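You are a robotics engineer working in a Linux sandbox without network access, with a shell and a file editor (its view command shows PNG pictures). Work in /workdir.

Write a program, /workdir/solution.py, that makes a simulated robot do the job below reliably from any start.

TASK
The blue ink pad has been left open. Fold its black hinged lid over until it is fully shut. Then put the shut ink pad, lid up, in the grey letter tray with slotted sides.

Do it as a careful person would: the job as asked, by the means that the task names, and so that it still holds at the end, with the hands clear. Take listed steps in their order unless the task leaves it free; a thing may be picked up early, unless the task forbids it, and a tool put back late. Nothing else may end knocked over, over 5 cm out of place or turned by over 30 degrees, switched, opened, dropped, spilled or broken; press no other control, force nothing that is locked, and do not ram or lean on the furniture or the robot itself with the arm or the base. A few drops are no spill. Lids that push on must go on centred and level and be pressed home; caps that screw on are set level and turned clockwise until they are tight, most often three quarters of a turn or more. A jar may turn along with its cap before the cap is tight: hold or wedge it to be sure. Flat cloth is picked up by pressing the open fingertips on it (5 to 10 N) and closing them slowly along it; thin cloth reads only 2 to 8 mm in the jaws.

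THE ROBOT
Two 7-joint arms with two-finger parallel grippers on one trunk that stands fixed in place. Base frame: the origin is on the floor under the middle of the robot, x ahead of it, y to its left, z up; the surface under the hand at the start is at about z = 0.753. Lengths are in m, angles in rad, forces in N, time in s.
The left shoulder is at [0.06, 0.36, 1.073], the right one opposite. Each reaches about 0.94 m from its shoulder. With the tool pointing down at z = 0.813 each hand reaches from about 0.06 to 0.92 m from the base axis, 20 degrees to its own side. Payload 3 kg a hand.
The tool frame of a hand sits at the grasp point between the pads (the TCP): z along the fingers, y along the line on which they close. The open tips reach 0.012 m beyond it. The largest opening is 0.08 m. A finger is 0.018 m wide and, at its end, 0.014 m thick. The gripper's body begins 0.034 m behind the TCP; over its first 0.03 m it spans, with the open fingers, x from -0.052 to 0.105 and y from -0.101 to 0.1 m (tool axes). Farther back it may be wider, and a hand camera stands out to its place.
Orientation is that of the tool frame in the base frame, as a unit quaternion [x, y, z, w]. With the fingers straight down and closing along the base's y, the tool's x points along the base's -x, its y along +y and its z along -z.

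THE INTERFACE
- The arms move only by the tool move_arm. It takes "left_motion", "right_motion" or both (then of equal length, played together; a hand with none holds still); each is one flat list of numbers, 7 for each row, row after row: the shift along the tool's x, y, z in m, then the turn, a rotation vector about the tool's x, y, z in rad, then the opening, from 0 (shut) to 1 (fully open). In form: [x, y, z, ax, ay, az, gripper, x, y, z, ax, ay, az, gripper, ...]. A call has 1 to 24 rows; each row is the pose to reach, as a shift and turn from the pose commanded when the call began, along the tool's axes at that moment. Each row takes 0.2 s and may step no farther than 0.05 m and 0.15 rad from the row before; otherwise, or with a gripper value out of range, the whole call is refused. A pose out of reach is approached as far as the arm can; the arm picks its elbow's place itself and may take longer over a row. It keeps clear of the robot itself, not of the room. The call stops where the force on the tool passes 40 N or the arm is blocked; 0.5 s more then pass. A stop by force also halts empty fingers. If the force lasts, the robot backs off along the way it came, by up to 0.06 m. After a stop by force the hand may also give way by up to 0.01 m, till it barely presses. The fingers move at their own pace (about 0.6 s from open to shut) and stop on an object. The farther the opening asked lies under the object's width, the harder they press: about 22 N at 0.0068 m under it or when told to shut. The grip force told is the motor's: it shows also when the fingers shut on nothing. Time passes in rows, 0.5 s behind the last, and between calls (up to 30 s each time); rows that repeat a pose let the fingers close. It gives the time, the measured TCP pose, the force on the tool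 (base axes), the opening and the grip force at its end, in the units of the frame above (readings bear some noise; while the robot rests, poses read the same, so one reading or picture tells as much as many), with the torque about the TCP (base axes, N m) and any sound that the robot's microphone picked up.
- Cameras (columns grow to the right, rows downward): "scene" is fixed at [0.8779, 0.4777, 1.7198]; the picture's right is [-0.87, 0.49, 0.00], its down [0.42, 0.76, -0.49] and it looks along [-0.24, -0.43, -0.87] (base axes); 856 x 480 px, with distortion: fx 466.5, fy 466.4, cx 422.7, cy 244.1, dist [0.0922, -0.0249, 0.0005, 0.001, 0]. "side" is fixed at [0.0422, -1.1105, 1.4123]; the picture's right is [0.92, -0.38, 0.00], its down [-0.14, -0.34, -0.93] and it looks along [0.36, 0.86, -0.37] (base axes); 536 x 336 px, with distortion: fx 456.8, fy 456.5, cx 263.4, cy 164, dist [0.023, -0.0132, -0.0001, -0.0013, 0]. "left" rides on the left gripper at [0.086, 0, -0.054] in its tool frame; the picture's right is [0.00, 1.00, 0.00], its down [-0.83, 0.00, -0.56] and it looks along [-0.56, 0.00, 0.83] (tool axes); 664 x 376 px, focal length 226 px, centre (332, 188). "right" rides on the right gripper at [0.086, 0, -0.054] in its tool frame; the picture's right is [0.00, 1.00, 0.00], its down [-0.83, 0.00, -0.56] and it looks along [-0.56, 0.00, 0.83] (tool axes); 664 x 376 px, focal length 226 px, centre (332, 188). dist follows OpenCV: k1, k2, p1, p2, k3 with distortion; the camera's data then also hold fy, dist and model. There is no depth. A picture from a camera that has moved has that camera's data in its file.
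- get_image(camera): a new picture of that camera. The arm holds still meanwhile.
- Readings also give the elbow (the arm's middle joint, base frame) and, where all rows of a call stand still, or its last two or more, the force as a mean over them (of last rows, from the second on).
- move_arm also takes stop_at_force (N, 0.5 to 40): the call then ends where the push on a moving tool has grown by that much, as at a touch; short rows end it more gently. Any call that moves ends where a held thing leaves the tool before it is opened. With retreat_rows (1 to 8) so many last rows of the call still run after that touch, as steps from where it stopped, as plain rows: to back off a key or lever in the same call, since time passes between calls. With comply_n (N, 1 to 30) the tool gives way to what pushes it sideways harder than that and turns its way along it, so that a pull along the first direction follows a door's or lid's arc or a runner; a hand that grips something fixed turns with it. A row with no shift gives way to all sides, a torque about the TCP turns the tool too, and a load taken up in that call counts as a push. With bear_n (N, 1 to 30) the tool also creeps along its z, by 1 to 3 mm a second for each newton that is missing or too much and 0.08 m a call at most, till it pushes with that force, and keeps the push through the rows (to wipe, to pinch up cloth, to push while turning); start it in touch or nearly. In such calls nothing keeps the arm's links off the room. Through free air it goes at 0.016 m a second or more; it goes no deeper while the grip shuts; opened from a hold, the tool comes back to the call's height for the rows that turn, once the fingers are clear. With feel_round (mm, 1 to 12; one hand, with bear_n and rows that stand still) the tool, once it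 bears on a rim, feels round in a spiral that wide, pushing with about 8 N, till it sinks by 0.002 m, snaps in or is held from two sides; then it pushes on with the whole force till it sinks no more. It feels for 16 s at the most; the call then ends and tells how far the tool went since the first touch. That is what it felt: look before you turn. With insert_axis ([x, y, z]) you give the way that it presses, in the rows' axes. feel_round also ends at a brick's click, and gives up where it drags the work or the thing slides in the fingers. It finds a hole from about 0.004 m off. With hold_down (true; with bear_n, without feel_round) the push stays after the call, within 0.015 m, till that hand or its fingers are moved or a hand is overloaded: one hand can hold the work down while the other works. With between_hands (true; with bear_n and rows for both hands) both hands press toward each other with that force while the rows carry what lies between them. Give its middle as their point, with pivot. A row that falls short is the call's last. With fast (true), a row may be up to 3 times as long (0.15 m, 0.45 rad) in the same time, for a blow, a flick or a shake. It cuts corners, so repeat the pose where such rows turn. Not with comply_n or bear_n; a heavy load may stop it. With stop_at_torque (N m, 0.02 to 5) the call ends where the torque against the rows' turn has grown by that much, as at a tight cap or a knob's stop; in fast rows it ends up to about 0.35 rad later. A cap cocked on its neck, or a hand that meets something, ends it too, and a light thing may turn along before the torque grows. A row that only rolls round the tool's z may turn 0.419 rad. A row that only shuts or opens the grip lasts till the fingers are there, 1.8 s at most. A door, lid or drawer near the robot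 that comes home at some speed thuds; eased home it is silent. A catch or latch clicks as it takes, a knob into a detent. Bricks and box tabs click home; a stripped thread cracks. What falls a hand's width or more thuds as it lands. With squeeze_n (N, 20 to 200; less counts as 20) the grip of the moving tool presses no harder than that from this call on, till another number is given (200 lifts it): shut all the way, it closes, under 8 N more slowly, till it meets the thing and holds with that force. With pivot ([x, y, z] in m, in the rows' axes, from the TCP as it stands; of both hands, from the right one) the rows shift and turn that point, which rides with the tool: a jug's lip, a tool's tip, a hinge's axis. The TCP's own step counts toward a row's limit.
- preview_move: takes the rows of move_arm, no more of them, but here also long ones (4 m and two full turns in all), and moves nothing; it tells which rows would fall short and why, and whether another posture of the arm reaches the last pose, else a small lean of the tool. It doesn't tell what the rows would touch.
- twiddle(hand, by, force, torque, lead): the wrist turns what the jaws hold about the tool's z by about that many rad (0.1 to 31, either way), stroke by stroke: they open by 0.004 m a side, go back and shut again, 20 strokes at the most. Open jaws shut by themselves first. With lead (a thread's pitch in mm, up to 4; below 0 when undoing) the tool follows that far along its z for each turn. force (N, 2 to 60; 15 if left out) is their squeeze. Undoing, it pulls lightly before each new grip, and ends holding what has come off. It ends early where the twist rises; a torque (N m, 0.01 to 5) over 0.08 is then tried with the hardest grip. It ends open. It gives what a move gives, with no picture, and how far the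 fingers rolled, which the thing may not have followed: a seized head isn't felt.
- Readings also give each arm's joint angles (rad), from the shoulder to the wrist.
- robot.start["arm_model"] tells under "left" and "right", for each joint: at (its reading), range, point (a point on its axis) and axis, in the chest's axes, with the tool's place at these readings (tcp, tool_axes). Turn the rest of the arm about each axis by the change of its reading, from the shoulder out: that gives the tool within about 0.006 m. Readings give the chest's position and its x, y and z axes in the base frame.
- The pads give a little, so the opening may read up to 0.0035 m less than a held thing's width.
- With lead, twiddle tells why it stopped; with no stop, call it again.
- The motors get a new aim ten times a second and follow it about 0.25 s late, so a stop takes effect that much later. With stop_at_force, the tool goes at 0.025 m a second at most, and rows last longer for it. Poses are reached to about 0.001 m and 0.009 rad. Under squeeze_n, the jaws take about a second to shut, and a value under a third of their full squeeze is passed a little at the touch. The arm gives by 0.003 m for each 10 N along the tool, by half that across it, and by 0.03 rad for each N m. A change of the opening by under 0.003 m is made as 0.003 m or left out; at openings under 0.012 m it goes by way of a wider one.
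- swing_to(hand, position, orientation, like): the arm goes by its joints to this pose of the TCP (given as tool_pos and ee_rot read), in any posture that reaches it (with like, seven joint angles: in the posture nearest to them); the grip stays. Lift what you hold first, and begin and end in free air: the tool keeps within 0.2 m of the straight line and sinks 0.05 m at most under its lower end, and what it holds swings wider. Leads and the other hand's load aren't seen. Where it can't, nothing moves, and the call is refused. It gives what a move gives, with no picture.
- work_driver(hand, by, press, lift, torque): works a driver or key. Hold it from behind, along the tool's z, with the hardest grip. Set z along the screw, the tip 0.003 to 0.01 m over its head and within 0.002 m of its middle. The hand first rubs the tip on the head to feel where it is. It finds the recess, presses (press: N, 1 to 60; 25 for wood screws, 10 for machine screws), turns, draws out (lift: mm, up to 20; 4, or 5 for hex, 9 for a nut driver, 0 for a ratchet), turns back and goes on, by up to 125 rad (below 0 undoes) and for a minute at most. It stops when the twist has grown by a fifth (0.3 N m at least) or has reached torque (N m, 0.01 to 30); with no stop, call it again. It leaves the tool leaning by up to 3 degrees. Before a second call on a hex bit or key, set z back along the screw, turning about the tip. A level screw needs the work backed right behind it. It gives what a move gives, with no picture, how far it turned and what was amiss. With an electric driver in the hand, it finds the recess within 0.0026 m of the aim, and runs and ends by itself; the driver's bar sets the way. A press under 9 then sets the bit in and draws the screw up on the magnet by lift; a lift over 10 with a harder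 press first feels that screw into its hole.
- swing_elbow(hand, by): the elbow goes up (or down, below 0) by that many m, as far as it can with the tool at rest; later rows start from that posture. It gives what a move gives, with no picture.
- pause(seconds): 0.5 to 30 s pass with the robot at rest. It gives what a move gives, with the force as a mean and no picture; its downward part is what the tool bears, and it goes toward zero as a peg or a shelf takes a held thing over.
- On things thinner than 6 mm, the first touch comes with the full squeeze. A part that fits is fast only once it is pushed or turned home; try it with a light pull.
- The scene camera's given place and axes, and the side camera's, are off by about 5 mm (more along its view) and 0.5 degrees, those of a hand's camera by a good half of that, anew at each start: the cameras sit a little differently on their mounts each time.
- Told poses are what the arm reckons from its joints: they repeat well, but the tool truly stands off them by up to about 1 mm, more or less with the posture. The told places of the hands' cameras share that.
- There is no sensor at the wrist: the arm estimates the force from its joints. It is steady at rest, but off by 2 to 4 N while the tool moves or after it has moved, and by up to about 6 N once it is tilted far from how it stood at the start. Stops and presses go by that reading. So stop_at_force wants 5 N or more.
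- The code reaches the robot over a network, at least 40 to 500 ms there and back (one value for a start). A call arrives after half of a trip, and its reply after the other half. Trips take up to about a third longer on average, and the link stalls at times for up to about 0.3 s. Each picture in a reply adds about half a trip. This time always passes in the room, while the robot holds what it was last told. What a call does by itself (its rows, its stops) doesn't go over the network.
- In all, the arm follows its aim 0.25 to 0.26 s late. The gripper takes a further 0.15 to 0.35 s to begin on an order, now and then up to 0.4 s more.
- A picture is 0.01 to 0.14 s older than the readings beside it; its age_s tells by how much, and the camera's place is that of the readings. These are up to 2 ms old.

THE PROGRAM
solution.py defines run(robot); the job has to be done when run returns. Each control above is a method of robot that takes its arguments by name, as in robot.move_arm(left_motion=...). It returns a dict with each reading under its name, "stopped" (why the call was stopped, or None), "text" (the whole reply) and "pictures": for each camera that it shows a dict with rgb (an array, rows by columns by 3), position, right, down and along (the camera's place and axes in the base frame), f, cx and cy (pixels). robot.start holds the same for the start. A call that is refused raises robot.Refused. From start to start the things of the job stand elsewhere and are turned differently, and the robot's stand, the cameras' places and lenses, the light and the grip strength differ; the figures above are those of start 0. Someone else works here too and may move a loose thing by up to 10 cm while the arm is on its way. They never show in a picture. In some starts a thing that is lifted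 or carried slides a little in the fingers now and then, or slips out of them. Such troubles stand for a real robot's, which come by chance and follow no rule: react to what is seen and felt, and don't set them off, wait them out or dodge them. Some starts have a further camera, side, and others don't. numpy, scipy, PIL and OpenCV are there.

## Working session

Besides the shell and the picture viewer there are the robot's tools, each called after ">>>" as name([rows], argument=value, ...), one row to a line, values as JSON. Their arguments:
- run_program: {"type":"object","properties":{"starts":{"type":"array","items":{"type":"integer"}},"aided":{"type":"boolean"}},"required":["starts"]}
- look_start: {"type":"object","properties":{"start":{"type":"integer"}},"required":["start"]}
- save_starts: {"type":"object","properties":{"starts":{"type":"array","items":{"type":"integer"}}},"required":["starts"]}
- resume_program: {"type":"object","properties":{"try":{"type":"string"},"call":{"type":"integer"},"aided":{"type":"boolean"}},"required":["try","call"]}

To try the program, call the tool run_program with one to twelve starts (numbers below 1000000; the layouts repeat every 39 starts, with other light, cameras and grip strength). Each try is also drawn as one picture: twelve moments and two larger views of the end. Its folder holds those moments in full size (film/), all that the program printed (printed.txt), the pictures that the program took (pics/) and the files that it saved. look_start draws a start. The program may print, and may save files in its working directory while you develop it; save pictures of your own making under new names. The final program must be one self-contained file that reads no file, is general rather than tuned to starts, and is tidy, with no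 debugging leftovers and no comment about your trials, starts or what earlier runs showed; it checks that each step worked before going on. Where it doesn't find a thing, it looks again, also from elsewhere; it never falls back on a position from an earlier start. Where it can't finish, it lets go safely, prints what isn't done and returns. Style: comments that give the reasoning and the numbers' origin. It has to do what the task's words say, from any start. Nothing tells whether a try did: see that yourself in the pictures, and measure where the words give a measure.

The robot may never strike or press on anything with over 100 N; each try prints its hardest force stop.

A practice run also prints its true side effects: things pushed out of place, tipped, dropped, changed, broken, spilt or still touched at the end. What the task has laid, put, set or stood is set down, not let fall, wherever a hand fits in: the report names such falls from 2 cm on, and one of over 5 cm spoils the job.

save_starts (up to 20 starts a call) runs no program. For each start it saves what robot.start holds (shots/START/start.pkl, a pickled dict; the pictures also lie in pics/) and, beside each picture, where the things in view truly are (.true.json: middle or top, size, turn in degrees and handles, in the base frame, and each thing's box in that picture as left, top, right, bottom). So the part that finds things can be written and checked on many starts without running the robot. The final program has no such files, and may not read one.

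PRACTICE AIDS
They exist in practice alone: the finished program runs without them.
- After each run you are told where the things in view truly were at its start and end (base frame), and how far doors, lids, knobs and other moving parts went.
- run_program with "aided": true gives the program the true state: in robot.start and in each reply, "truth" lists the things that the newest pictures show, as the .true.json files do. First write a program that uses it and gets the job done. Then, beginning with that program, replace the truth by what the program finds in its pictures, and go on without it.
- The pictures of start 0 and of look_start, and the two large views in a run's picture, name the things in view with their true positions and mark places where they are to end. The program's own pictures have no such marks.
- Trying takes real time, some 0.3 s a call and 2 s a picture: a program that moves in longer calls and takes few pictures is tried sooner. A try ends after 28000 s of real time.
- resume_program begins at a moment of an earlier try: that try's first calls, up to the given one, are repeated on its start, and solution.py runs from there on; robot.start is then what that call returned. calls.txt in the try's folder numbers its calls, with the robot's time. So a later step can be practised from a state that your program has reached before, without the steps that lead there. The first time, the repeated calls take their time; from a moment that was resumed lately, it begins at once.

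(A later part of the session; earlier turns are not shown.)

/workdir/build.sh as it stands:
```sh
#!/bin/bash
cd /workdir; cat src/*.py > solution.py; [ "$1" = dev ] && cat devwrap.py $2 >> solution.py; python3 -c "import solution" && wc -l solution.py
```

View /workdir/runs/031_start1300/film.png

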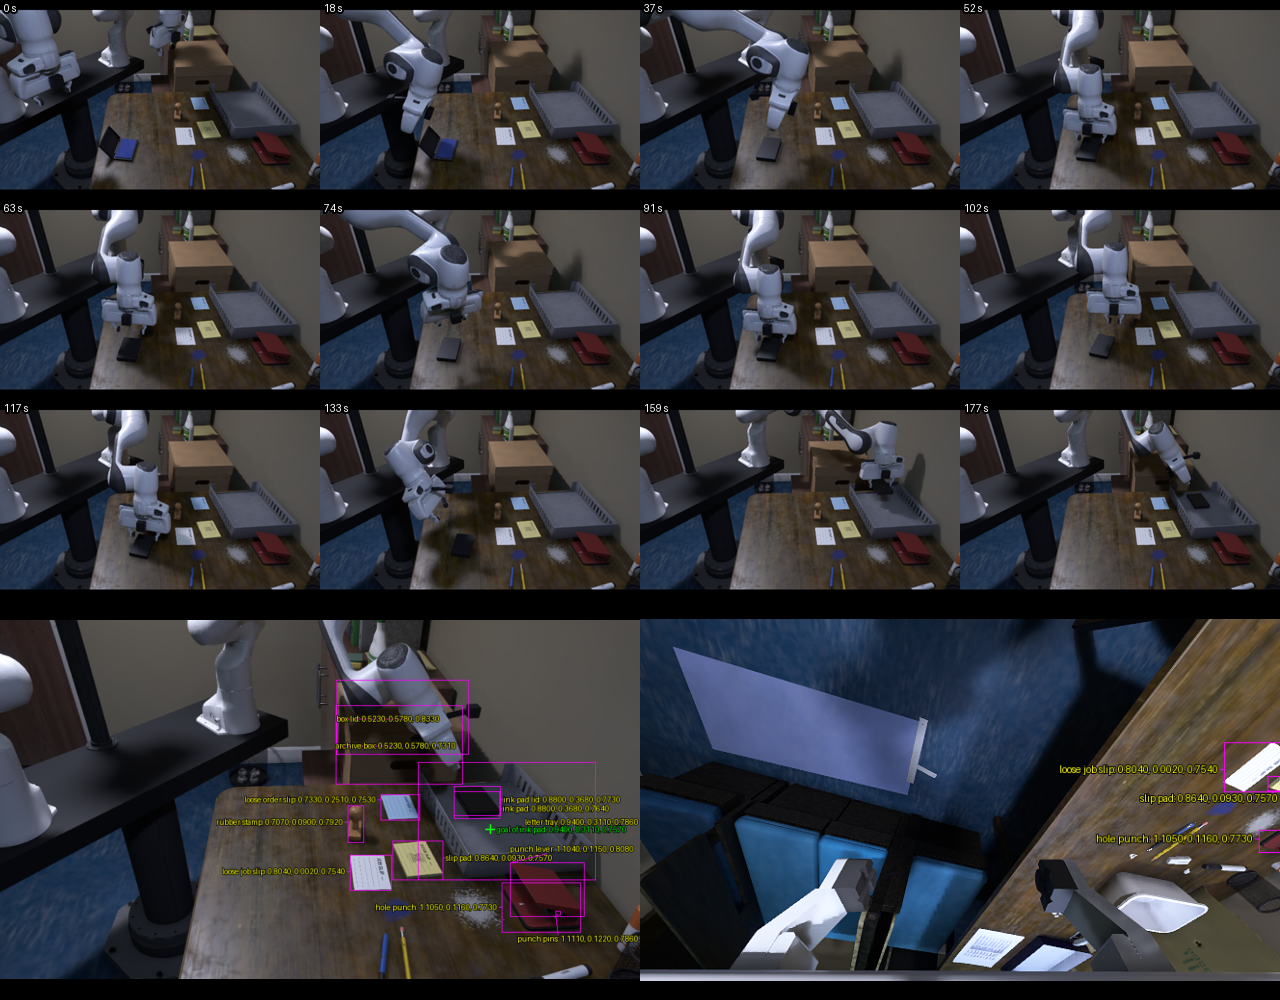

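```bash
cd /workdir && ./build.sh && grep -n "open(\|pickle\|truth\|import" solution.py; python3 -c "print([s%39 for s in (50001,50044,50087,50130,50173,50216,60062,60104,60146,60190)])"
```

```text
1471 solution.py
11:from collections import namedtuple
12:from copy import copy
13:from itertools import product
15:import cv2
16:import numpy as np
17:from scipy import ndimage
18:from scipy.spatial.transform import Rotation
[3, 7, 11, 15, 19, 23, 2, 5, 8, 13]
```

>>> run_program(starts=[50001,50044,50087,50130,50173,50216,60062,60104,60146,60190])

```text
start 50001: the program ran to its end; ended at 85 s after 29 calls; force stops 0; side effects: none; picture: runs/032_start50001/film.png
truly, at the start (base frame, m): ink pad lid middle [0.409, -0.165, 0.788], turned to 125.2 degrees (shut 0.0, open 178.0); ink pad middle [0.387, -0.106, 0.758], turned -160.0 degrees; letter tray top [0.934, 0.121, 0.755], turned 176.0 degrees; rubber stamp middle [0.615, 0.142, 0.79], turned -107.0 degrees; paper scrap middle [0.528, -0.311, 0.754], turned 174.0 degrees; loose job slip middle [0.615, 0.011, 0.752], its own corners [[0.586, 0.069, 0.751], [0.57, -0.035, 0.751], [0.644, -0.046, 0.751], [0.659, 0.058, 0.752]], 100% lying open; white tub middle [0.638, -0.449, 0.801], turned 177.0 degrees; pen middle [0.574, -0.216, 0.756], turned -112.0 degrees; pencil middle [0.612, -0.23, 0.755], turned -103.0 degrees; eraser middle [0.671, -0.292, 0.757], turned -167.0 degrees; slip pad middle [0.723, 0.029, 0.755], turned -92.0 degrees; loose order slip middle [0.751, 0.232, 0.752], its own corners [[0.719, 0.288, 0.751], [0.709, 0.184, 0.751], [0.783, 0.176, 0.751], [0.793, 0.281, 0.751]], 100% lying open; hand brush middle [0.657, -0.591, 0.769], turned 173.0 degrees;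 paper scrap middle [0.746, -0.336, 0.753], turned -147.0 degrees; paper scrap middle [0.474, -0.622, 0.753], turned 172.0 degrees
truly, at the end (base frame, m): ink pad lid middle [0.917, 0.183, 0.772], turned to -0.0 degrees (shut 0.0, open 178.0); ink pad middle [0.917, 0.183, 0.762], turned 176.0 degrees; letter tray top [0.934, 0.121, 0.755], turned 176.0 degrees; loose order slip middle [0.751, 0.232, 0.752], its own corners [[0.719, 0.288, 0.751], [0.709, 0.184, 0.751], [0.783, 0.176, 0.751], [0.793, 0.281, 0.751]], 100% lying open; letter tray middle [0.934, 0.121, 0.784], turned 176.0 degrees; slip pad middle [0.723, 0.029, 0.755], turned -92.0 degrees; rubber stamp middle [0.615, 0.142, 0.79], turned -107.0 degrees; loose job slip middle [0.615, 0.011, 0.752], its own corners [[0.586, 0.069, 0.751], [0.57, -0.035, 0.751], [0.644, -0.046, 0.751], [0.659, 0.058, 0.752]], 100% lying open; punch lever middle [0.901, -0.133, 0.806], turned to -0.0 degrees (shut 0.0, open 17.0); hole punch middle [0.902, -0.133, 0.771], turned -95.0 degrees; box lid middle [0.849, 0.608, 0.831], turned -97.0 degrees
truly, parts that move: ink pad lid turns from 0 (shut) to 178 (open) degrees: 125.2 at the start, -0 to 125.2 on the way, -0 at the end; punch lever turns from 0 (shut) to 17 (open) degrees: -0 at the start, -0 to -0 on the way, -0 at the end
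Done: the ink pad is shut and set down in the letter tray.

start 50044: the program ran to its end; ended at 91 s after 29 calls; force stops 0; side effects: none; picture: runs/032_start50044/film.png
truly, at the start (base frame, m): ink pad lid middle [0.45, -0.167, 0.782], turned to 125.2 degrees (shut 0.0, open 178.0); ink pad middle [0.39, -0.145, 0.753], turned -110.0 degrees; letter tray top [0.859, 0.217, 0.75], turned -170.0 degrees; rubber stamp middle [0.542, 0.166, 0.785], turned -93.0 degrees; slip pad middle [0.673, 0.08, 0.75], turned -78.0 degrees; paper scrap middle [0.561, -0.295, 0.749], turned -173.0 degrees; pen middle [0.584, -0.192, 0.751], turned -98.0 degrees; loose order slip middle [0.654, 0.284, 0.746], its own corners [[0.611, 0.331, 0.746], [0.625, 0.227, 0.746], [0.698, 0.237, 0.746], [0.684, 0.341, 0.746]], 100% lying open; pencil middle [0.625, -0.197, 0.75], turned -89.0 degrees; white tub middle [0.699, -0.405, 0.796], turned -169.0 degrees; loose job slip middle [0.572, 0.038, 0.746], its own corners [[0.531, 0.088, 0.746], [0.54, -0.017, 0.746], [0.613, -0.011, 0.746], [0.605, 0.093, 0.746]], 100% lying open; eraser middle [0.696, -0.244, 0.752], turned -153.0 degrees; letter tray middle [0.859, 0.217, 0.778], turned -170.0 degrees; paper scrap middle [0.779, -0.27, 0.747], turned -133.0 degrees; punch lever middle [0.884, -0.037, 0.801], turned to -0.0 degrees (shut 0.0, open 17.0); punch pins middle [0.894, -0.035, 0.779], slid to -0.0 (shut 0.0, open 0.009)
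truly, at the end (base frame, m): ink pad lid middle [0.863, 0.218, 0.766], turned to -0.0 degrees (shut 0.0, open 178.0); ink pad middle [0.863, 0.218, 0.757], turned -170.0 degrees; letter tray top [0.859, 0.217, 0.75], turned -170.0 degrees; letter tray middle [0.859, 0.217, 0.778], turned -170.0 degrees; loose order slip middle [0.654, 0.284, 0.746], its own corners [[0.611, 0.331, 0.746], [0.625, 0.227, 0.746], [0.698, 0.237, 0.746], [0.684, 0.341, 0.746]], 100% lying open; slip pad middle [0.673, 0.08, 0.75], turned -78.0 degrees; rubber stamp middle [0.542, 0.166, 0.785], turned -93.0 degrees; punch lever middle [0.884, -0.037, 0.801], turned to -0.0 degrees (shut 0.0, open 17.0); punch pins middle [0.894, -0.035, 0.779], slid to -0.0 (shut 0.0, open 0.009); loose job slip middle [0.572, 0.038, 0.746], its own corners [[0.531, 0.088, 0.746], [0.54, -0.017, 0.746], [0.613, -0.011, 0.746], [0.605, 0.093, 0.746]], 100% lying open; hole punch middle [0.885, -0.037, 0.766], turned -81.0 degrees; glue stick middle [0.999, -0.124, 0.794], turned -173.0 degrees; marker pen middle [0.852, -0.201, 0.755], turned -158.0 degrees; pencil middle [0.625, -0.197, 0.75], turned -89.0 degrees
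truly, parts that move: ink pad lid turns from 0 (shut) to 178 (open) degrees: 125.2 at the start, -0 to 125.2 on the way, -0 at the end; punch lever turns from 0 (shut) to 17 (open) degrees: -0 at the start, -0 to -0 on the way, -0 at the end; punch pins slides from 0 (shut) to 9 (open) mm: -0 at the start, -0 to -0 on the way, -0 at the end
Done: the ink pad is shut and set down in the letter tray.

start 50087: the program ran to its end; ended at 157 s after 61 calls; force stops 0; side effects: none; picture: runs/032_start50087/film.png
truly, at the start (base frame, m): ink pad lid middle [0.233, -0.16, 0.78], turned to 125.2 degrees (shut 0.0, open 178.0); ink pad middle [0.297, -0.163, 0.75], turned 88.0 degrees; letter tray top [0.854, 0.079, 0.747], turned -174.0 degrees; rubber stamp middle [0.535, 0.047, 0.782], turned -97.0 degrees; paper scrap middle [0.524, -0.414, 0.746], turned -177.0 degrees; slip pad middle [0.66, -0.046, 0.747], turned -82.0 degrees; loose job slip middle [0.557, -0.082, 0.744], its own corners [[0.519, -0.03, 0.743], [0.521, -0.135, 0.743], [0.595, -0.133, 0.743], [0.593, -0.029, 0.744]], 100% lying open; pen middle [0.554, -0.312, 0.748], turned -102.0 degrees; loose order slip middle [0.654, 0.159, 0.744], its own corners [[0.614, 0.209, 0.743], [0.621, 0.104, 0.743], [0.695, 0.109, 0.743], [0.687, 0.214, 0.743]], 100% lying open; pencil middle [0.594, -0.32, 0.747], turned -93.0 degrees; white tub middle [0.656, -0.532, 0.793], turned -173.0 degrees; eraser middle [0.662, -0.371, 0.749], turned -157.0 degrees; letter tray middle [0.854, 0.079, 0.776], turned -174.0 degrees; paper scrap middle [0.744, -0.402, 0.745], turned -137.0 degrees; punch lever middle [0.863, -0.176, 0.798], turned to -0.0 degrees (shut 0.0, open 17.0);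 hand brush middle [0.699, -0.668, 0.761], turned -177.0 degrees
truly, at the end (base frame, m): ink pad lid middle [0.856, 0.08, 0.764], turned to -0.0 degrees (shut 0.0, open 178.0); ink pad middle [0.856, 0.08, 0.754], turned 6.0 degrees; letter tray top [0.854, 0.079, 0.747], turned -174.0 degrees; letter tray middle [0.854, 0.079, 0.776], turned -174.0 degrees; loose order slip middle [0.654, 0.159, 0.744], its own corners [[0.614, 0.209, 0.743], [0.621, 0.104, 0.743], [0.695, 0.109, 0.743], [0.687, 0.214, 0.743]], 100% lying open; slip pad middle [0.66, -0.046, 0.747], turned -82.0 degrees; rubber stamp middle [0.535, 0.047, 0.782], turned -97.0 degrees; punch lever middle [0.863, -0.176, 0.798], turned to -0.0 degrees (shut 0.0, open 17.0); punch pins middle [0.873, -0.175, 0.777], slid to -0.0 (shut 0.0, open 0.009); loose job slip middle [0.557, -0.082, 0.744], its own corners [[0.519, -0.03, 0.743], [0.521, -0.135, 0.743], [0.595, -0.133, 0.743], [0.593, -0.029, 0.744]], 100% lying open; hole punch middle [0.864, -0.176, 0.763], turned -85.0 degrees; glue stick middle [0.972, -0.27, 0.792], turned -177.0 degrees; marker pen middle [0.821, -0.338, 0.752], turned -162.0 degrees; pencil middle [0.594, -0.32, 0.747], turned -93.0 degrees
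truly, parts that move: ink pad lid turns from 0 (shut) to 178 (open) degrees: 125.2 at the start, -0 to 125.2 on the way, -0 at the end; punch lever turns from 0 (shut) to 17 (open) degrees: -0 at the start, -0 to -0 on the way, -0 at the end; punch pins slides from 0 (shut) to 9 (open) mm: -0 at the start, -0 to -0 on the way, -0 at the end
Looking again: the ink pad slipped out of the fingers.
Looking again: the ink pad slipped out of the fingers.
Looking again: the ink pad is not where it was.
Done: the ink pad is shut and set down in the letter tray.

start 50130: the program ran to its end; ended at 84 s after 30 calls; force stops 0; side effects: none; picture: runs/032_start50130/film.png
truly, at the start (base frame, m): ink pad lid middle [0.661, -0.151, 0.778], turned to 125.2 degrees (shut 0.0, open 178.0); ink pad middle [0.6, -0.171, 0.748], turned -72.0 degrees; letter tray top [0.937, 0.307, 0.745], turned -137.0 degrees; rubber stamp middle [0.703, 0.088, 0.78], turned -60.0 degrees; loose order slip middle [0.73, 0.249, 0.742], its own corners [[0.668, 0.264, 0.741], [0.737, 0.185, 0.741], [0.793, 0.234, 0.741], [0.723, 0.313, 0.741]], 100% lying open; box lid middle [0.523, 0.577, 0.821], turned -50.0 degrees; slip pad middle [0.86, 0.09, 0.745], turned -45.0 degrees; loose job slip middle [0.799, -0.002, 0.742], its own corners [[0.737, 0.017, 0.741], [0.803, -0.066, 0.741], [0.861, -0.02, 0.741], [0.795, 0.063, 0.742]], 100% lying open
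truly, at the end (base frame, m): ink pad lid middle [0.851, 0.341, 0.762], turned to -0.0 degrees (shut 0.0, open 178.0); ink pad middle [0.851, 0.341, 0.752], turned -137.0 degrees; letter tray top [0.937, 0.307, 0.745], turned -137.0 degrees; loose order slip middle [0.73, 0.249, 0.742], its own corners [[0.668, 0.264, 0.741], [0.737, 0.185, 0.741], [0.793, 0.234, 0.741], [0.723, 0.313, 0.741]], 100% lying open; letter tray middle [0.937, 0.307, 0.774], turned -137.0 degrees; rubber stamp middle [0.703, 0.088, 0.78], turned -60.0 degrees; slip pad middle [0.86, 0.09, 0.745], turned -45.0 degrees; loose job slip middle [0.799, -0.002, 0.742], its own corners [[0.737, 0.017, 0.741], [0.803, -0.066, 0.741], [0.861, -0.02, 0.741], [0.795, 0.063, 0.742]], 100% lying open; punch lever middle [1.1, 0.109, 0.796], turned to -0.0 degrees (shut 0.0, open 17.0); hole punch middle [1.101, 0.11, 0.761], turned -48.0 degrees; box lid middle [0.523, 0.577, 0.821], turned -50.0 degrees; archive box middle [0.523, 0.577, 0.719], turned -50.0 degrees
truly, parts that move: ink pad lid turns from 0 (shut) to 178 (open) degrees: 125.2 at the start, -0 to 125.2 on the way, -0 at the end; punch lever turns from 0 (shut) to 17 (open) degrees: -0 at the start, -0 to -0 on the way, -0 at the end
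Done: the ink pad is shut and set down in the letter tray.

start 50173: the program ran to its end; ended at 81 s after 30 calls; force stops 0; side effects: none; picture: runs/032_start50173/film.png
truly, at the start (base frame, m): ink pad lid middle [0.485, -0.128, 0.787], turned to 125.2 degrees (shut 0.0, open 178.0); ink pad middle [0.459, -0.07, 0.757], turned -156.0 degrees; letter tray top [0.922, 0.129, 0.754], turned 178.0 degrees; rubber stamp middle [0.602, 0.142, 0.789], turned -105.0 degrees; pencil middle [0.611, -0.23, 0.754], turned -101.0 degrees; eraser middle [0.671, -0.291, 0.756], turned -165.0 degrees; pen middle [0.572, -0.217, 0.755], turned -110.0 degrees; loose order slip middle [0.736, 0.236, 0.751], its own corners [[0.703, 0.291, 0.751], [0.695, 0.186, 0.751], [0.769, 0.181, 0.751], [0.776, 0.286, 0.751]], 100% lying open; paper scrap middle [0.528, -0.314, 0.753], turned 175.0 degrees; white tub middle [0.642, -0.449, 0.8], turned 179.0 degrees; paper scrap middle [0.747, -0.332, 0.752], turned -145.0 degrees; loose job slip middle [0.606, 0.011, 0.751], its own corners [[0.576, 0.068, 0.751], [0.563, -0.037, 0.751], [0.637, -0.046, 0.751], [0.649, 0.059, 0.751]], 100% lying open; slip pad middle [0.714, 0.032, 0.754], turned -90.0 degrees; marker pen middle [0.832, -0.279, 0.759], turned -170.0 degrees; punch lever middle [0.896, -0.125, 0.806], turned to -0.0 degrees (shut 0.0, open 17.0); hand brush middle [0.666, -0.589, 0.768], turned 175.0 degrees
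truly, at the end (base frame, m): ink pad lid middle [0.909, 0.189, 0.771], turned to -0.0 degrees (shut 0.0, open 178.0); ink pad middle [0.909, 0.189, 0.761], turned 178.0 degrees; letter tray top [0.922, 0.129, 0.754], turned 178.0 degrees; loose order slip middle [0.736, 0.236, 0.751], its own corners [[0.703, 0.291, 0.751], [0.695, 0.186, 0.751], [0.769, 0.181, 0.751], [0.776, 0.286, 0.751]], 100% lying open; letter tray middle [0.922, 0.129, 0.783], turned 178.0 degrees; slip pad middle [0.714, 0.032, 0.754], turned -90.0 degrees; rubber stamp middle [0.602, 0.142, 0.789], turned -105.0 degrees; loose job slip middle [0.606, 0.011, 0.751], its own corners [[0.576, 0.068, 0.751], [0.563, -0.037, 0.751], [0.637, -0.046, 0.751], [0.649, 0.059, 0.751]], 100% lying open; punch lever middle [0.896, -0.125, 0.806], turned to -0.0 degrees (shut 0.0, open 17.0); punch pins middle [0.907, -0.125, 0.784], slid to -0.0 (shut 0.0, open 0.009); hole punch middle [0.898, -0.125, 0.77], turned -93.0 degrees; box lid middle [0.824, 0.615, 0.83], turned -95.0 degrees; paper scrap middle [0.459, -0.67, 0.753], turned 155.0 degrees; paper scrap middle [0.483, -0.626, 0.752], turned 174.0 degrees; paper scrap middle [0.483, -0.665, 0.753], turned -176.0 degrees
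truly, parts that move: ink pad lid turns from 0 (shut) to 178 (open) degrees: 125.2 at the start, -0 to 125.2 on the way, -0 at the end; punch lever turns from 0 (shut) to 17 (open) degrees: -0 at the start, -0 to -0 on the way, -0 at the end; punch pins slides from 0 (shut) to 9 (open) mm: -0 at the start, -0 to -0 on the way, -0 at the end
Done: the ink pad is shut and set down in the letter tray.

start 50216: the program ran to its end; ended at 82 s after 29 calls; force stops 0; side effects: none; picture: runs/032_start50216/film.png
truly, at the start (base frame, m): ink pad lid middle [0.466, -0.088, 0.779], turned to 125.2 degrees (shut 0.0, open 178.0); ink pad middle [0.407, -0.112, 0.749], turned -68.0 degrees; letter tray top [0.849, 0.139, 0.746], turned -2.0 degrees; loose order slip middle [0.669, 0.17, 0.743], its own corners [[0.632, 0.223, 0.742], [0.631, 0.118, 0.742], [0.705, 0.118, 0.742], [0.706, 0.223, 0.742]], 100% lying open; rubber stamp middle [0.541, 0.069, 0.781], turned -101.0 degrees; pencil middle [0.572, -0.302, 0.746], turned -97.0 degrees; pen middle [0.532, -0.291, 0.747], turned -106.0 degrees; eraser middle [0.636, -0.359, 0.748], turned -161.0 degrees; letter tray middle [0.849, 0.139, 0.775], turned -2.0 degrees; paper scrap middle [0.495, -0.391, 0.745], turned 179.0 degrees; white tub middle [0.617, -0.519, 0.792], turned -177.0 degrees; paper scrap middle [0.715, -0.396, 0.744], turned -141.0 degrees; slip pad middle [0.659, -0.034, 0.746], turned -86.0 degrees; box lid middle [0.733, 0.554, 0.822], turned -91.0 degrees; marker pen middle [0.796, -0.338, 0.751], turned -166.0 degrees; loose job slip middle [0.553, -0.062, 0.743], its own corners [[0.519, -0.007, 0.742], [0.513, -0.112, 0.742], [0.587, -0.116, 0.742], [0.593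, -0.012, 0.743]], 100% lying open
truly, at the end (base frame, m): ink pad lid middle [0.852, 0.139, 0.763], turned to -0.0 degrees (shut 0.0, open 178.0); ink pad middle [0.852, 0.139, 0.753], turned 179.0 degrees; letter tray top [0.849, 0.139, 0.746], turned -2.0 degrees; letter tray middle [0.849, 0.139, 0.775], turned -2.0 degrees; loose order slip middle [0.669, 0.17, 0.743], its own corners [[0.632, 0.223, 0.742], [0.631, 0.118, 0.742], [0.705, 0.118, 0.742], [0.706, 0.223, 0.742]], 100% lying open; slip pad middle [0.659, -0.034, 0.746], turned -86.0 degrees; rubber stamp middle [0.541, 0.069, 0.781], turned -101.0 degrees; loose job slip middle [0.553, -0.062, 0.743], its own corners [[0.519, -0.007, 0.742], [0.513, -0.112, 0.742], [0.587, -0.116, 0.742], [0.593, -0.012, 0.743]], 100% lying open; punch lever middle [0.851, -0.18, 0.797], turned to -0.0 degrees (shut 0.0, open 17.0); punch pins middle [0.861, -0.18, 0.776], slid to -0.0 (shut 0.0, open 0.009); hole punch middle [0.852, -0.18, 0.762], turned -89.0 degrees; box lid middle [0.733, 0.554, 0.822], turned -91.0 degrees
truly, parts that move: ink pad lid turns from 0 (shut) to 178 (open) degrees: 125.2 at the start, -0 to 125.2 on the way, -0 at the end; punch lever turns from 0 (shut) to 17 (open) degrees: -0 at the start, -0 to -0 on the way, -0 at the end; punch pins slides from 0 (shut) to 9 (open) mm: -0 at the start, -0 to -0 on the way, -0 at the end
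Done: the ink pad is shut and set down in the letter tray.

start 60062: the program ran to its end; ended at 85 s after 30 calls; force stops 0; side effects: none; picture: runs/032_start60062/film.png
truly, at the start (base frame, m): ink pad lid middle [0.455, -0.117, 0.788], turned to 125.2 degrees (shut 0.0, open 178.0); ink pad middle [0.394, -0.097, 0.759], turned -109.0 degrees; letter tray top [0.855, 0.123, 0.756], turned -175.0 degrees; loose order slip middle [0.658, 0.207, 0.752], its own corners [[0.618, 0.257, 0.752], [0.623, 0.153, 0.752], [0.697, 0.156, 0.752], [0.692, 0.261, 0.752]], 100% lying open; paper scrap middle [0.516, -0.363, 0.755], turned -178.0 degrees; rubber stamp middle [0.536, 0.098, 0.791], turned -98.0 degrees; pen middle [0.548, -0.262, 0.757], turned -103.0 degrees; pencil middle [0.588, -0.271, 0.755], turned -94.0 degrees; eraser middle [0.655, -0.324, 0.757], turned -158.0 degrees; white tub middle [0.645, -0.484, 0.802], turned -174.0 degrees; slip pad middle [0.659, 0.002, 0.756], turned -83.0 degrees; paper scrap middle [0.736, -0.356, 0.753], turned -138.0 degrees; letter tray middle [0.855, 0.123, 0.784], turned -175.0 degrees; loose job slip middle [0.555, -0.032, 0.752], its own corners [[0.518, 0.021, 0.752], [0.518, -0.084, 0.752], [0.592, -0.084, 0.752], [0.592, 0.021, 0.752]], 100% lying open; marker pen middle [0.814, -0.293, 0.761], turned -163.0 degrees; paper scrap middle [0.508, -0.679, 0.753], turned -179.0 degrees
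truly, at the end (base frame, m): ink pad lid middle [0.857, 0.123, 0.772], turned to -0.0 degrees (shut 0.0, open 178.0); ink pad middle [0.857, 0.123, 0.763], turned -176.0 degrees; letter tray top [0.855, 0.123, 0.756], turned -175.0 degrees; letter tray middle [0.855, 0.123, 0.784], turned -175.0 degrees; loose order slip middle [0.658, 0.207, 0.752], its own corners [[0.618, 0.257, 0.752], [0.623, 0.153, 0.752], [0.697, 0.156, 0.752], [0.692, 0.261, 0.752]], 100% lying open; slip pad middle [0.659, 0.002, 0.756], turned -83.0 degrees; rubber stamp middle [0.536, 0.098, 0.791], turned -98.0 degrees; punch lever middle [0.859, -0.132, 0.807], turned to -0.0 degrees (shut 0.0, open 17.0); punch pins middle [0.87, -0.132, 0.785], slid to -0.0 (shut 0.0, open 0.009); loose job slip middle [0.555, -0.032, 0.752], its own corners [[0.518, 0.021, 0.752], [0.518, -0.084, 0.752], [0.592, -0.084, 0.752], [0.592, 0.021, 0.752]], 100% lying open; hole punch middle [0.861, -0.132, 0.772], turned -86.0 degrees; glue stick middle [0.967, -0.228, 0.8], turned -178.0 degrees; marker pen middle [0.814, -0.293, 0.761], turned -163.0 degrees; pencil middle [0.588, -0.271, 0.755], turned -94.0 degrees
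truly, parts that move: ink pad lid turns from 0 (shut) to 178 (open) degrees: 125.2 at the start, -0 to 125.2 on the way, -0 at the end; punch lever turns from 0 (shut) to 17 (open) degrees: -0 at the start, -0 to -0 on the way, -0 at the end; punch pins slides from 0 (shut) to 9 (open) mm: -0 at the start, -0 to -0 on the way, -0 at the end
Done: the ink pad is shut and set down in the letter tray.

start 60104: the program ran to its end; ended at 81 s after 28 calls; force stops 0; side effects: none; picture: runs/032_start60104/film.png
truly, at the start (base frame, m): ink pad lid middle [0.397, -0.088, 0.784], turned to 125.2 degrees (shut 0.0, open 178.0); ink pad middle [0.407, -0.151, 0.754], turned 9.0 degrees; letter tray top [0.875, 0.183, 0.751], turned -173.0 degrees; rubber stamp middle [0.557, 0.143, 0.786], turned -96.0 degrees; paper scrap middle [0.557, -0.318, 0.75], turned -176.0 degrees; pen middle [0.584, -0.216, 0.752], turned -101.0 degrees; white tub middle [0.691, -0.433, 0.797], turned -172.0 degrees; pencil middle [0.625, -0.223, 0.751], turned -92.0 degrees; eraser middle [0.694, -0.273, 0.753], turned -156.0 degrees; loose job slip middle [0.582, 0.015, 0.748], its own corners [[0.542, 0.066, 0.748], [0.547, -0.039, 0.748], [0.621, -0.036, 0.748], [0.616, 0.069, 0.748]], 100% lying open; slip pad middle [0.684, 0.053, 0.751], turned -81.0 degrees; loose order slip middle [0.673, 0.257, 0.748], its own corners [[0.631, 0.306, 0.748], [0.641, 0.202, 0.748], [0.715, 0.209, 0.748], [0.705, 0.313, 0.748]], 100% lying open; paper scrap middle [0.777, -0.301, 0.749], turned -136.0 degrees; hand brush middle [0.738, -0.568, 0.765], turned -176.0 degrees; letter tray middle [0.875, 0.183, 0.78], turned -173.0 degrees; marker pen middle [0.852,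 -0.235, 0.756], turned -161.0 degrees
truly, at the end (base frame, m): ink pad lid middle [0.878, 0.183, 0.768], turned to -0.0 degrees (shut 0.0, open 178.0); ink pad middle [0.878, 0.183, 0.758], turned 7.0 degrees; letter tray top [0.875, 0.183, 0.751], turned -173.0 degrees; letter tray middle [0.875, 0.183, 0.78], turned -173.0 degrees; loose order slip middle [0.673, 0.257, 0.748], its own corners [[0.631, 0.306, 0.748], [0.641, 0.202, 0.748], [0.715, 0.209, 0.748], [0.705, 0.313, 0.748]], 100% lying open; slip pad middle [0.684, 0.053, 0.751], turned -81.0 degrees; rubber stamp middle [0.557, 0.143, 0.786], turned -96.0 degrees; punch lever middle [0.89, -0.072, 0.803], turned to -0.0 degrees (shut 0.0, open 17.0); punch pins middle [0.9, -0.071, 0.781], slid to -0.0 (shut 0.0, open 0.009); loose job slip middle [0.582, 0.015, 0.748], its own corners [[0.542, 0.066, 0.748], [0.547, -0.039, 0.748], [0.621, -0.036, 0.748], [0.616, 0.069, 0.748]], 100% lying open; hole punch middle [0.891, -0.072, 0.767], turned -84.0 degrees; glue stick middle [1.002, -0.164, 0.796], turned -176.0 degrees; marker pen middle [0.852, -0.235, 0.756], turned -161.0 degrees; pencil middle [0.625, -0.223, 0.751], turned -92.0 degrees
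truly, parts that move: ink pad lid turns from 0 (shut) to 178 (open) degrees: 125.2 at the start, -0 to 125.2 on the way, -0 at the end; punch lever turns from 0 (shut) to 17 (open) degrees: -0 at the start, -0 to -0 on the way, -0 at the end; punch pins slides from 0 (shut) to 9 (open) mm: -0 at the start, -0 to -0 on the way, -0 at the end
Done: the ink pad is shut and set down in the letter tray.

start 60146: the program ran to its end; ended at 121 s after 51 calls; force stops 0; side effects: none; picture: runs/032_start60146/film.png
truly, at the start (base frame, m): ink pad lid middle [0.46, -0.114, 0.786], turned to 125.2 degrees (shut 0.0, open 178.0); ink pad middle [0.417, -0.161, 0.756], turned -42.0 degrees; letter tray top [0.896, 0.093, 0.753], turned -171.0 degrees; paper scrap middle [0.59, -0.415, 0.752], turned -174.0 degrees; pen middle [0.614, -0.312, 0.754], turned -99.0 degrees; pencil middle [0.655, -0.318, 0.753], turned -90.0 degrees; white tub middle [0.726, -0.527, 0.799], turned -170.0 degrees; eraser middle [0.725, -0.366, 0.755], turned -154.0 degrees; rubber stamp middle [0.579, 0.047, 0.788], turned -94.0 degrees; paper scrap middle [0.809, -0.393, 0.751], turned -134.0 degrees; hand brush middle [0.776, -0.661, 0.767], turned -174.0 degrees; loose job slip middle [0.606, -0.081, 0.75], its own corners [[0.566, -0.031, 0.749], [0.573, -0.136, 0.749], [0.647, -0.131, 0.749], [0.64, -0.027, 0.75]], 100% lying open; paper scrap middle [0.603, -0.73, 0.751], turned -175.0 degrees
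truly, at the end (base frame, m): ink pad lid middle [0.891, 0.133, 0.77], turned to -0.0 degrees (shut 0.0, open 178.0); ink pad middle [0.891, 0.133, 0.76], turned 8.0 degrees; letter tray top [0.896, 0.093, 0.753], turned -171.0 degrees; letter tray middle [0.896, 0.093, 0.782], turned -171.0 degrees; loose order slip middle [0.693, 0.163, 0.75], its own corners [[0.65, 0.211, 0.749], [0.662, 0.107, 0.749], [0.735, 0.116, 0.749], [0.723, 0.22, 0.749]], 100% lying open; slip pad middle [0.708, -0.041, 0.753], turned -79.0 degrees; rubber stamp middle [0.579, 0.047, 0.788], turned -94.0 degrees; loose job slip middle [0.606, -0.081, 0.75], its own corners [[0.566, -0.031, 0.749], [0.573, -0.136, 0.749], [0.647, -0.131, 0.749], [0.64, -0.027, 0.75]], 100% lying open; punch lever middle [0.917, -0.161, 0.804], turned to -0.0 degrees (shut 0.0, open 17.0); hole punch middle [0.918, -0.161, 0.769], turned -82.0 degrees; box lid middle [0.709, 0.552, 0.829], turned -84.0 degrees; glue stick middle [1.03, -0.25, 0.798], turned -174.0 degrees
truly, parts that move: ink pad lid turns from 0 (shut) to 178 (open) degrees: 125.2 at the start, -0 to 125.2 on the way, -0 at the end; punch lever turns from 0 (shut) to 17 (open) degrees: -0 at the start, -0 to -0 on the way, -0 at the end
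Looking again: the ink pad slipped out of the fingers.
Looking again: the ink pad slipped out of the fingers.
Done: the ink pad is shut and set down in the letter tray.

start 60190: the program ran to its end; ended at 96 s after 30 calls; force stops 0; side effects: none; picture: runs/032_start60190/film.png
truly, at the start (base frame, m): ink pad lid middle [0.613, -0.238, 0.79], turned to 125.2 degrees (shut 0.0, open 178.0); ink pad middle [0.668, -0.207, 0.76], turned 120.0 degrees; letter tray top [0.94, 0.311, 0.757], turned -136.0 degrees; rubber stamp middle [0.707, 0.09, 0.792], turned -59.0 degrees; loose order slip middle [0.733, 0.251, 0.754], its own corners [[0.671, 0.266, 0.753], [0.741, 0.187, 0.753], [0.796, 0.237, 0.753], [0.726, 0.315, 0.753]], 100% lying open; loose job slip middle [0.804, 0.002, 0.754], its own corners [[0.742, 0.019, 0.753], [0.808, -0.063, 0.753], [0.866, -0.016, 0.753], [0.8, 0.066, 0.754]], 100% lying open; slip pad middle [0.864, 0.093, 0.757], turned -44.0 degrees; box lid middle [0.523, 0.578, 0.833], turned -49.0 degrees
truly, at the end (base frame, m): ink pad lid middle [0.884, 0.371, 0.774], turned to -0.0 degrees (shut 0.0, open 178.0); ink pad middle [0.884, 0.371, 0.764], turned 134.0 degrees; letter tray top [0.94, 0.311, 0.757], turned -136.0 degrees; loose order slip middle [0.733, 0.251, 0.754], its own corners [[0.671, 0.266, 0.753], [0.741, 0.187, 0.753], [0.796, 0.237, 0.753], [0.726, 0.315, 0.753]], 100% lying open; letter tray middle [0.94, 0.311, 0.786], turned -136.0 degrees; slip pad middle [0.864, 0.093, 0.757], turned -44.0 degrees; rubber stamp middle [0.707, 0.09, 0.792], turned -59.0 degrees; loose job slip middle [0.804, 0.002, 0.754], its own corners [[0.742, 0.019, 0.753], [0.808, -0.063,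 0.753], [0.866, -0.016, 0.753], [0.8, 0.066, 0.754]], 100% lying open; punch lever middle [1.104, 0.115, 0.808], turned to -0.0 degrees (shut 0.0, open 17.0); box lid middle [0.523, 0.578, 0.833], turned -49.0 degrees; hole punch middle [1.105, 0.116, 0.773], turned -47.0 degrees; archive box middle [0.523, 0.578, 0.731], turned -49.0 degrees
truly, parts that move: ink pad lid turns from 0 (shut) to 178 (open) degrees: 125.2 at the start, -0 to 125.2 on the way, -0 at the end; punch lever turns from 0 (shut) to 17 (open) degrees: -0 at the start, -0 to -0 on the way, -0 at the end
Done: the ink pad is shut and set down in the letter tray.
```

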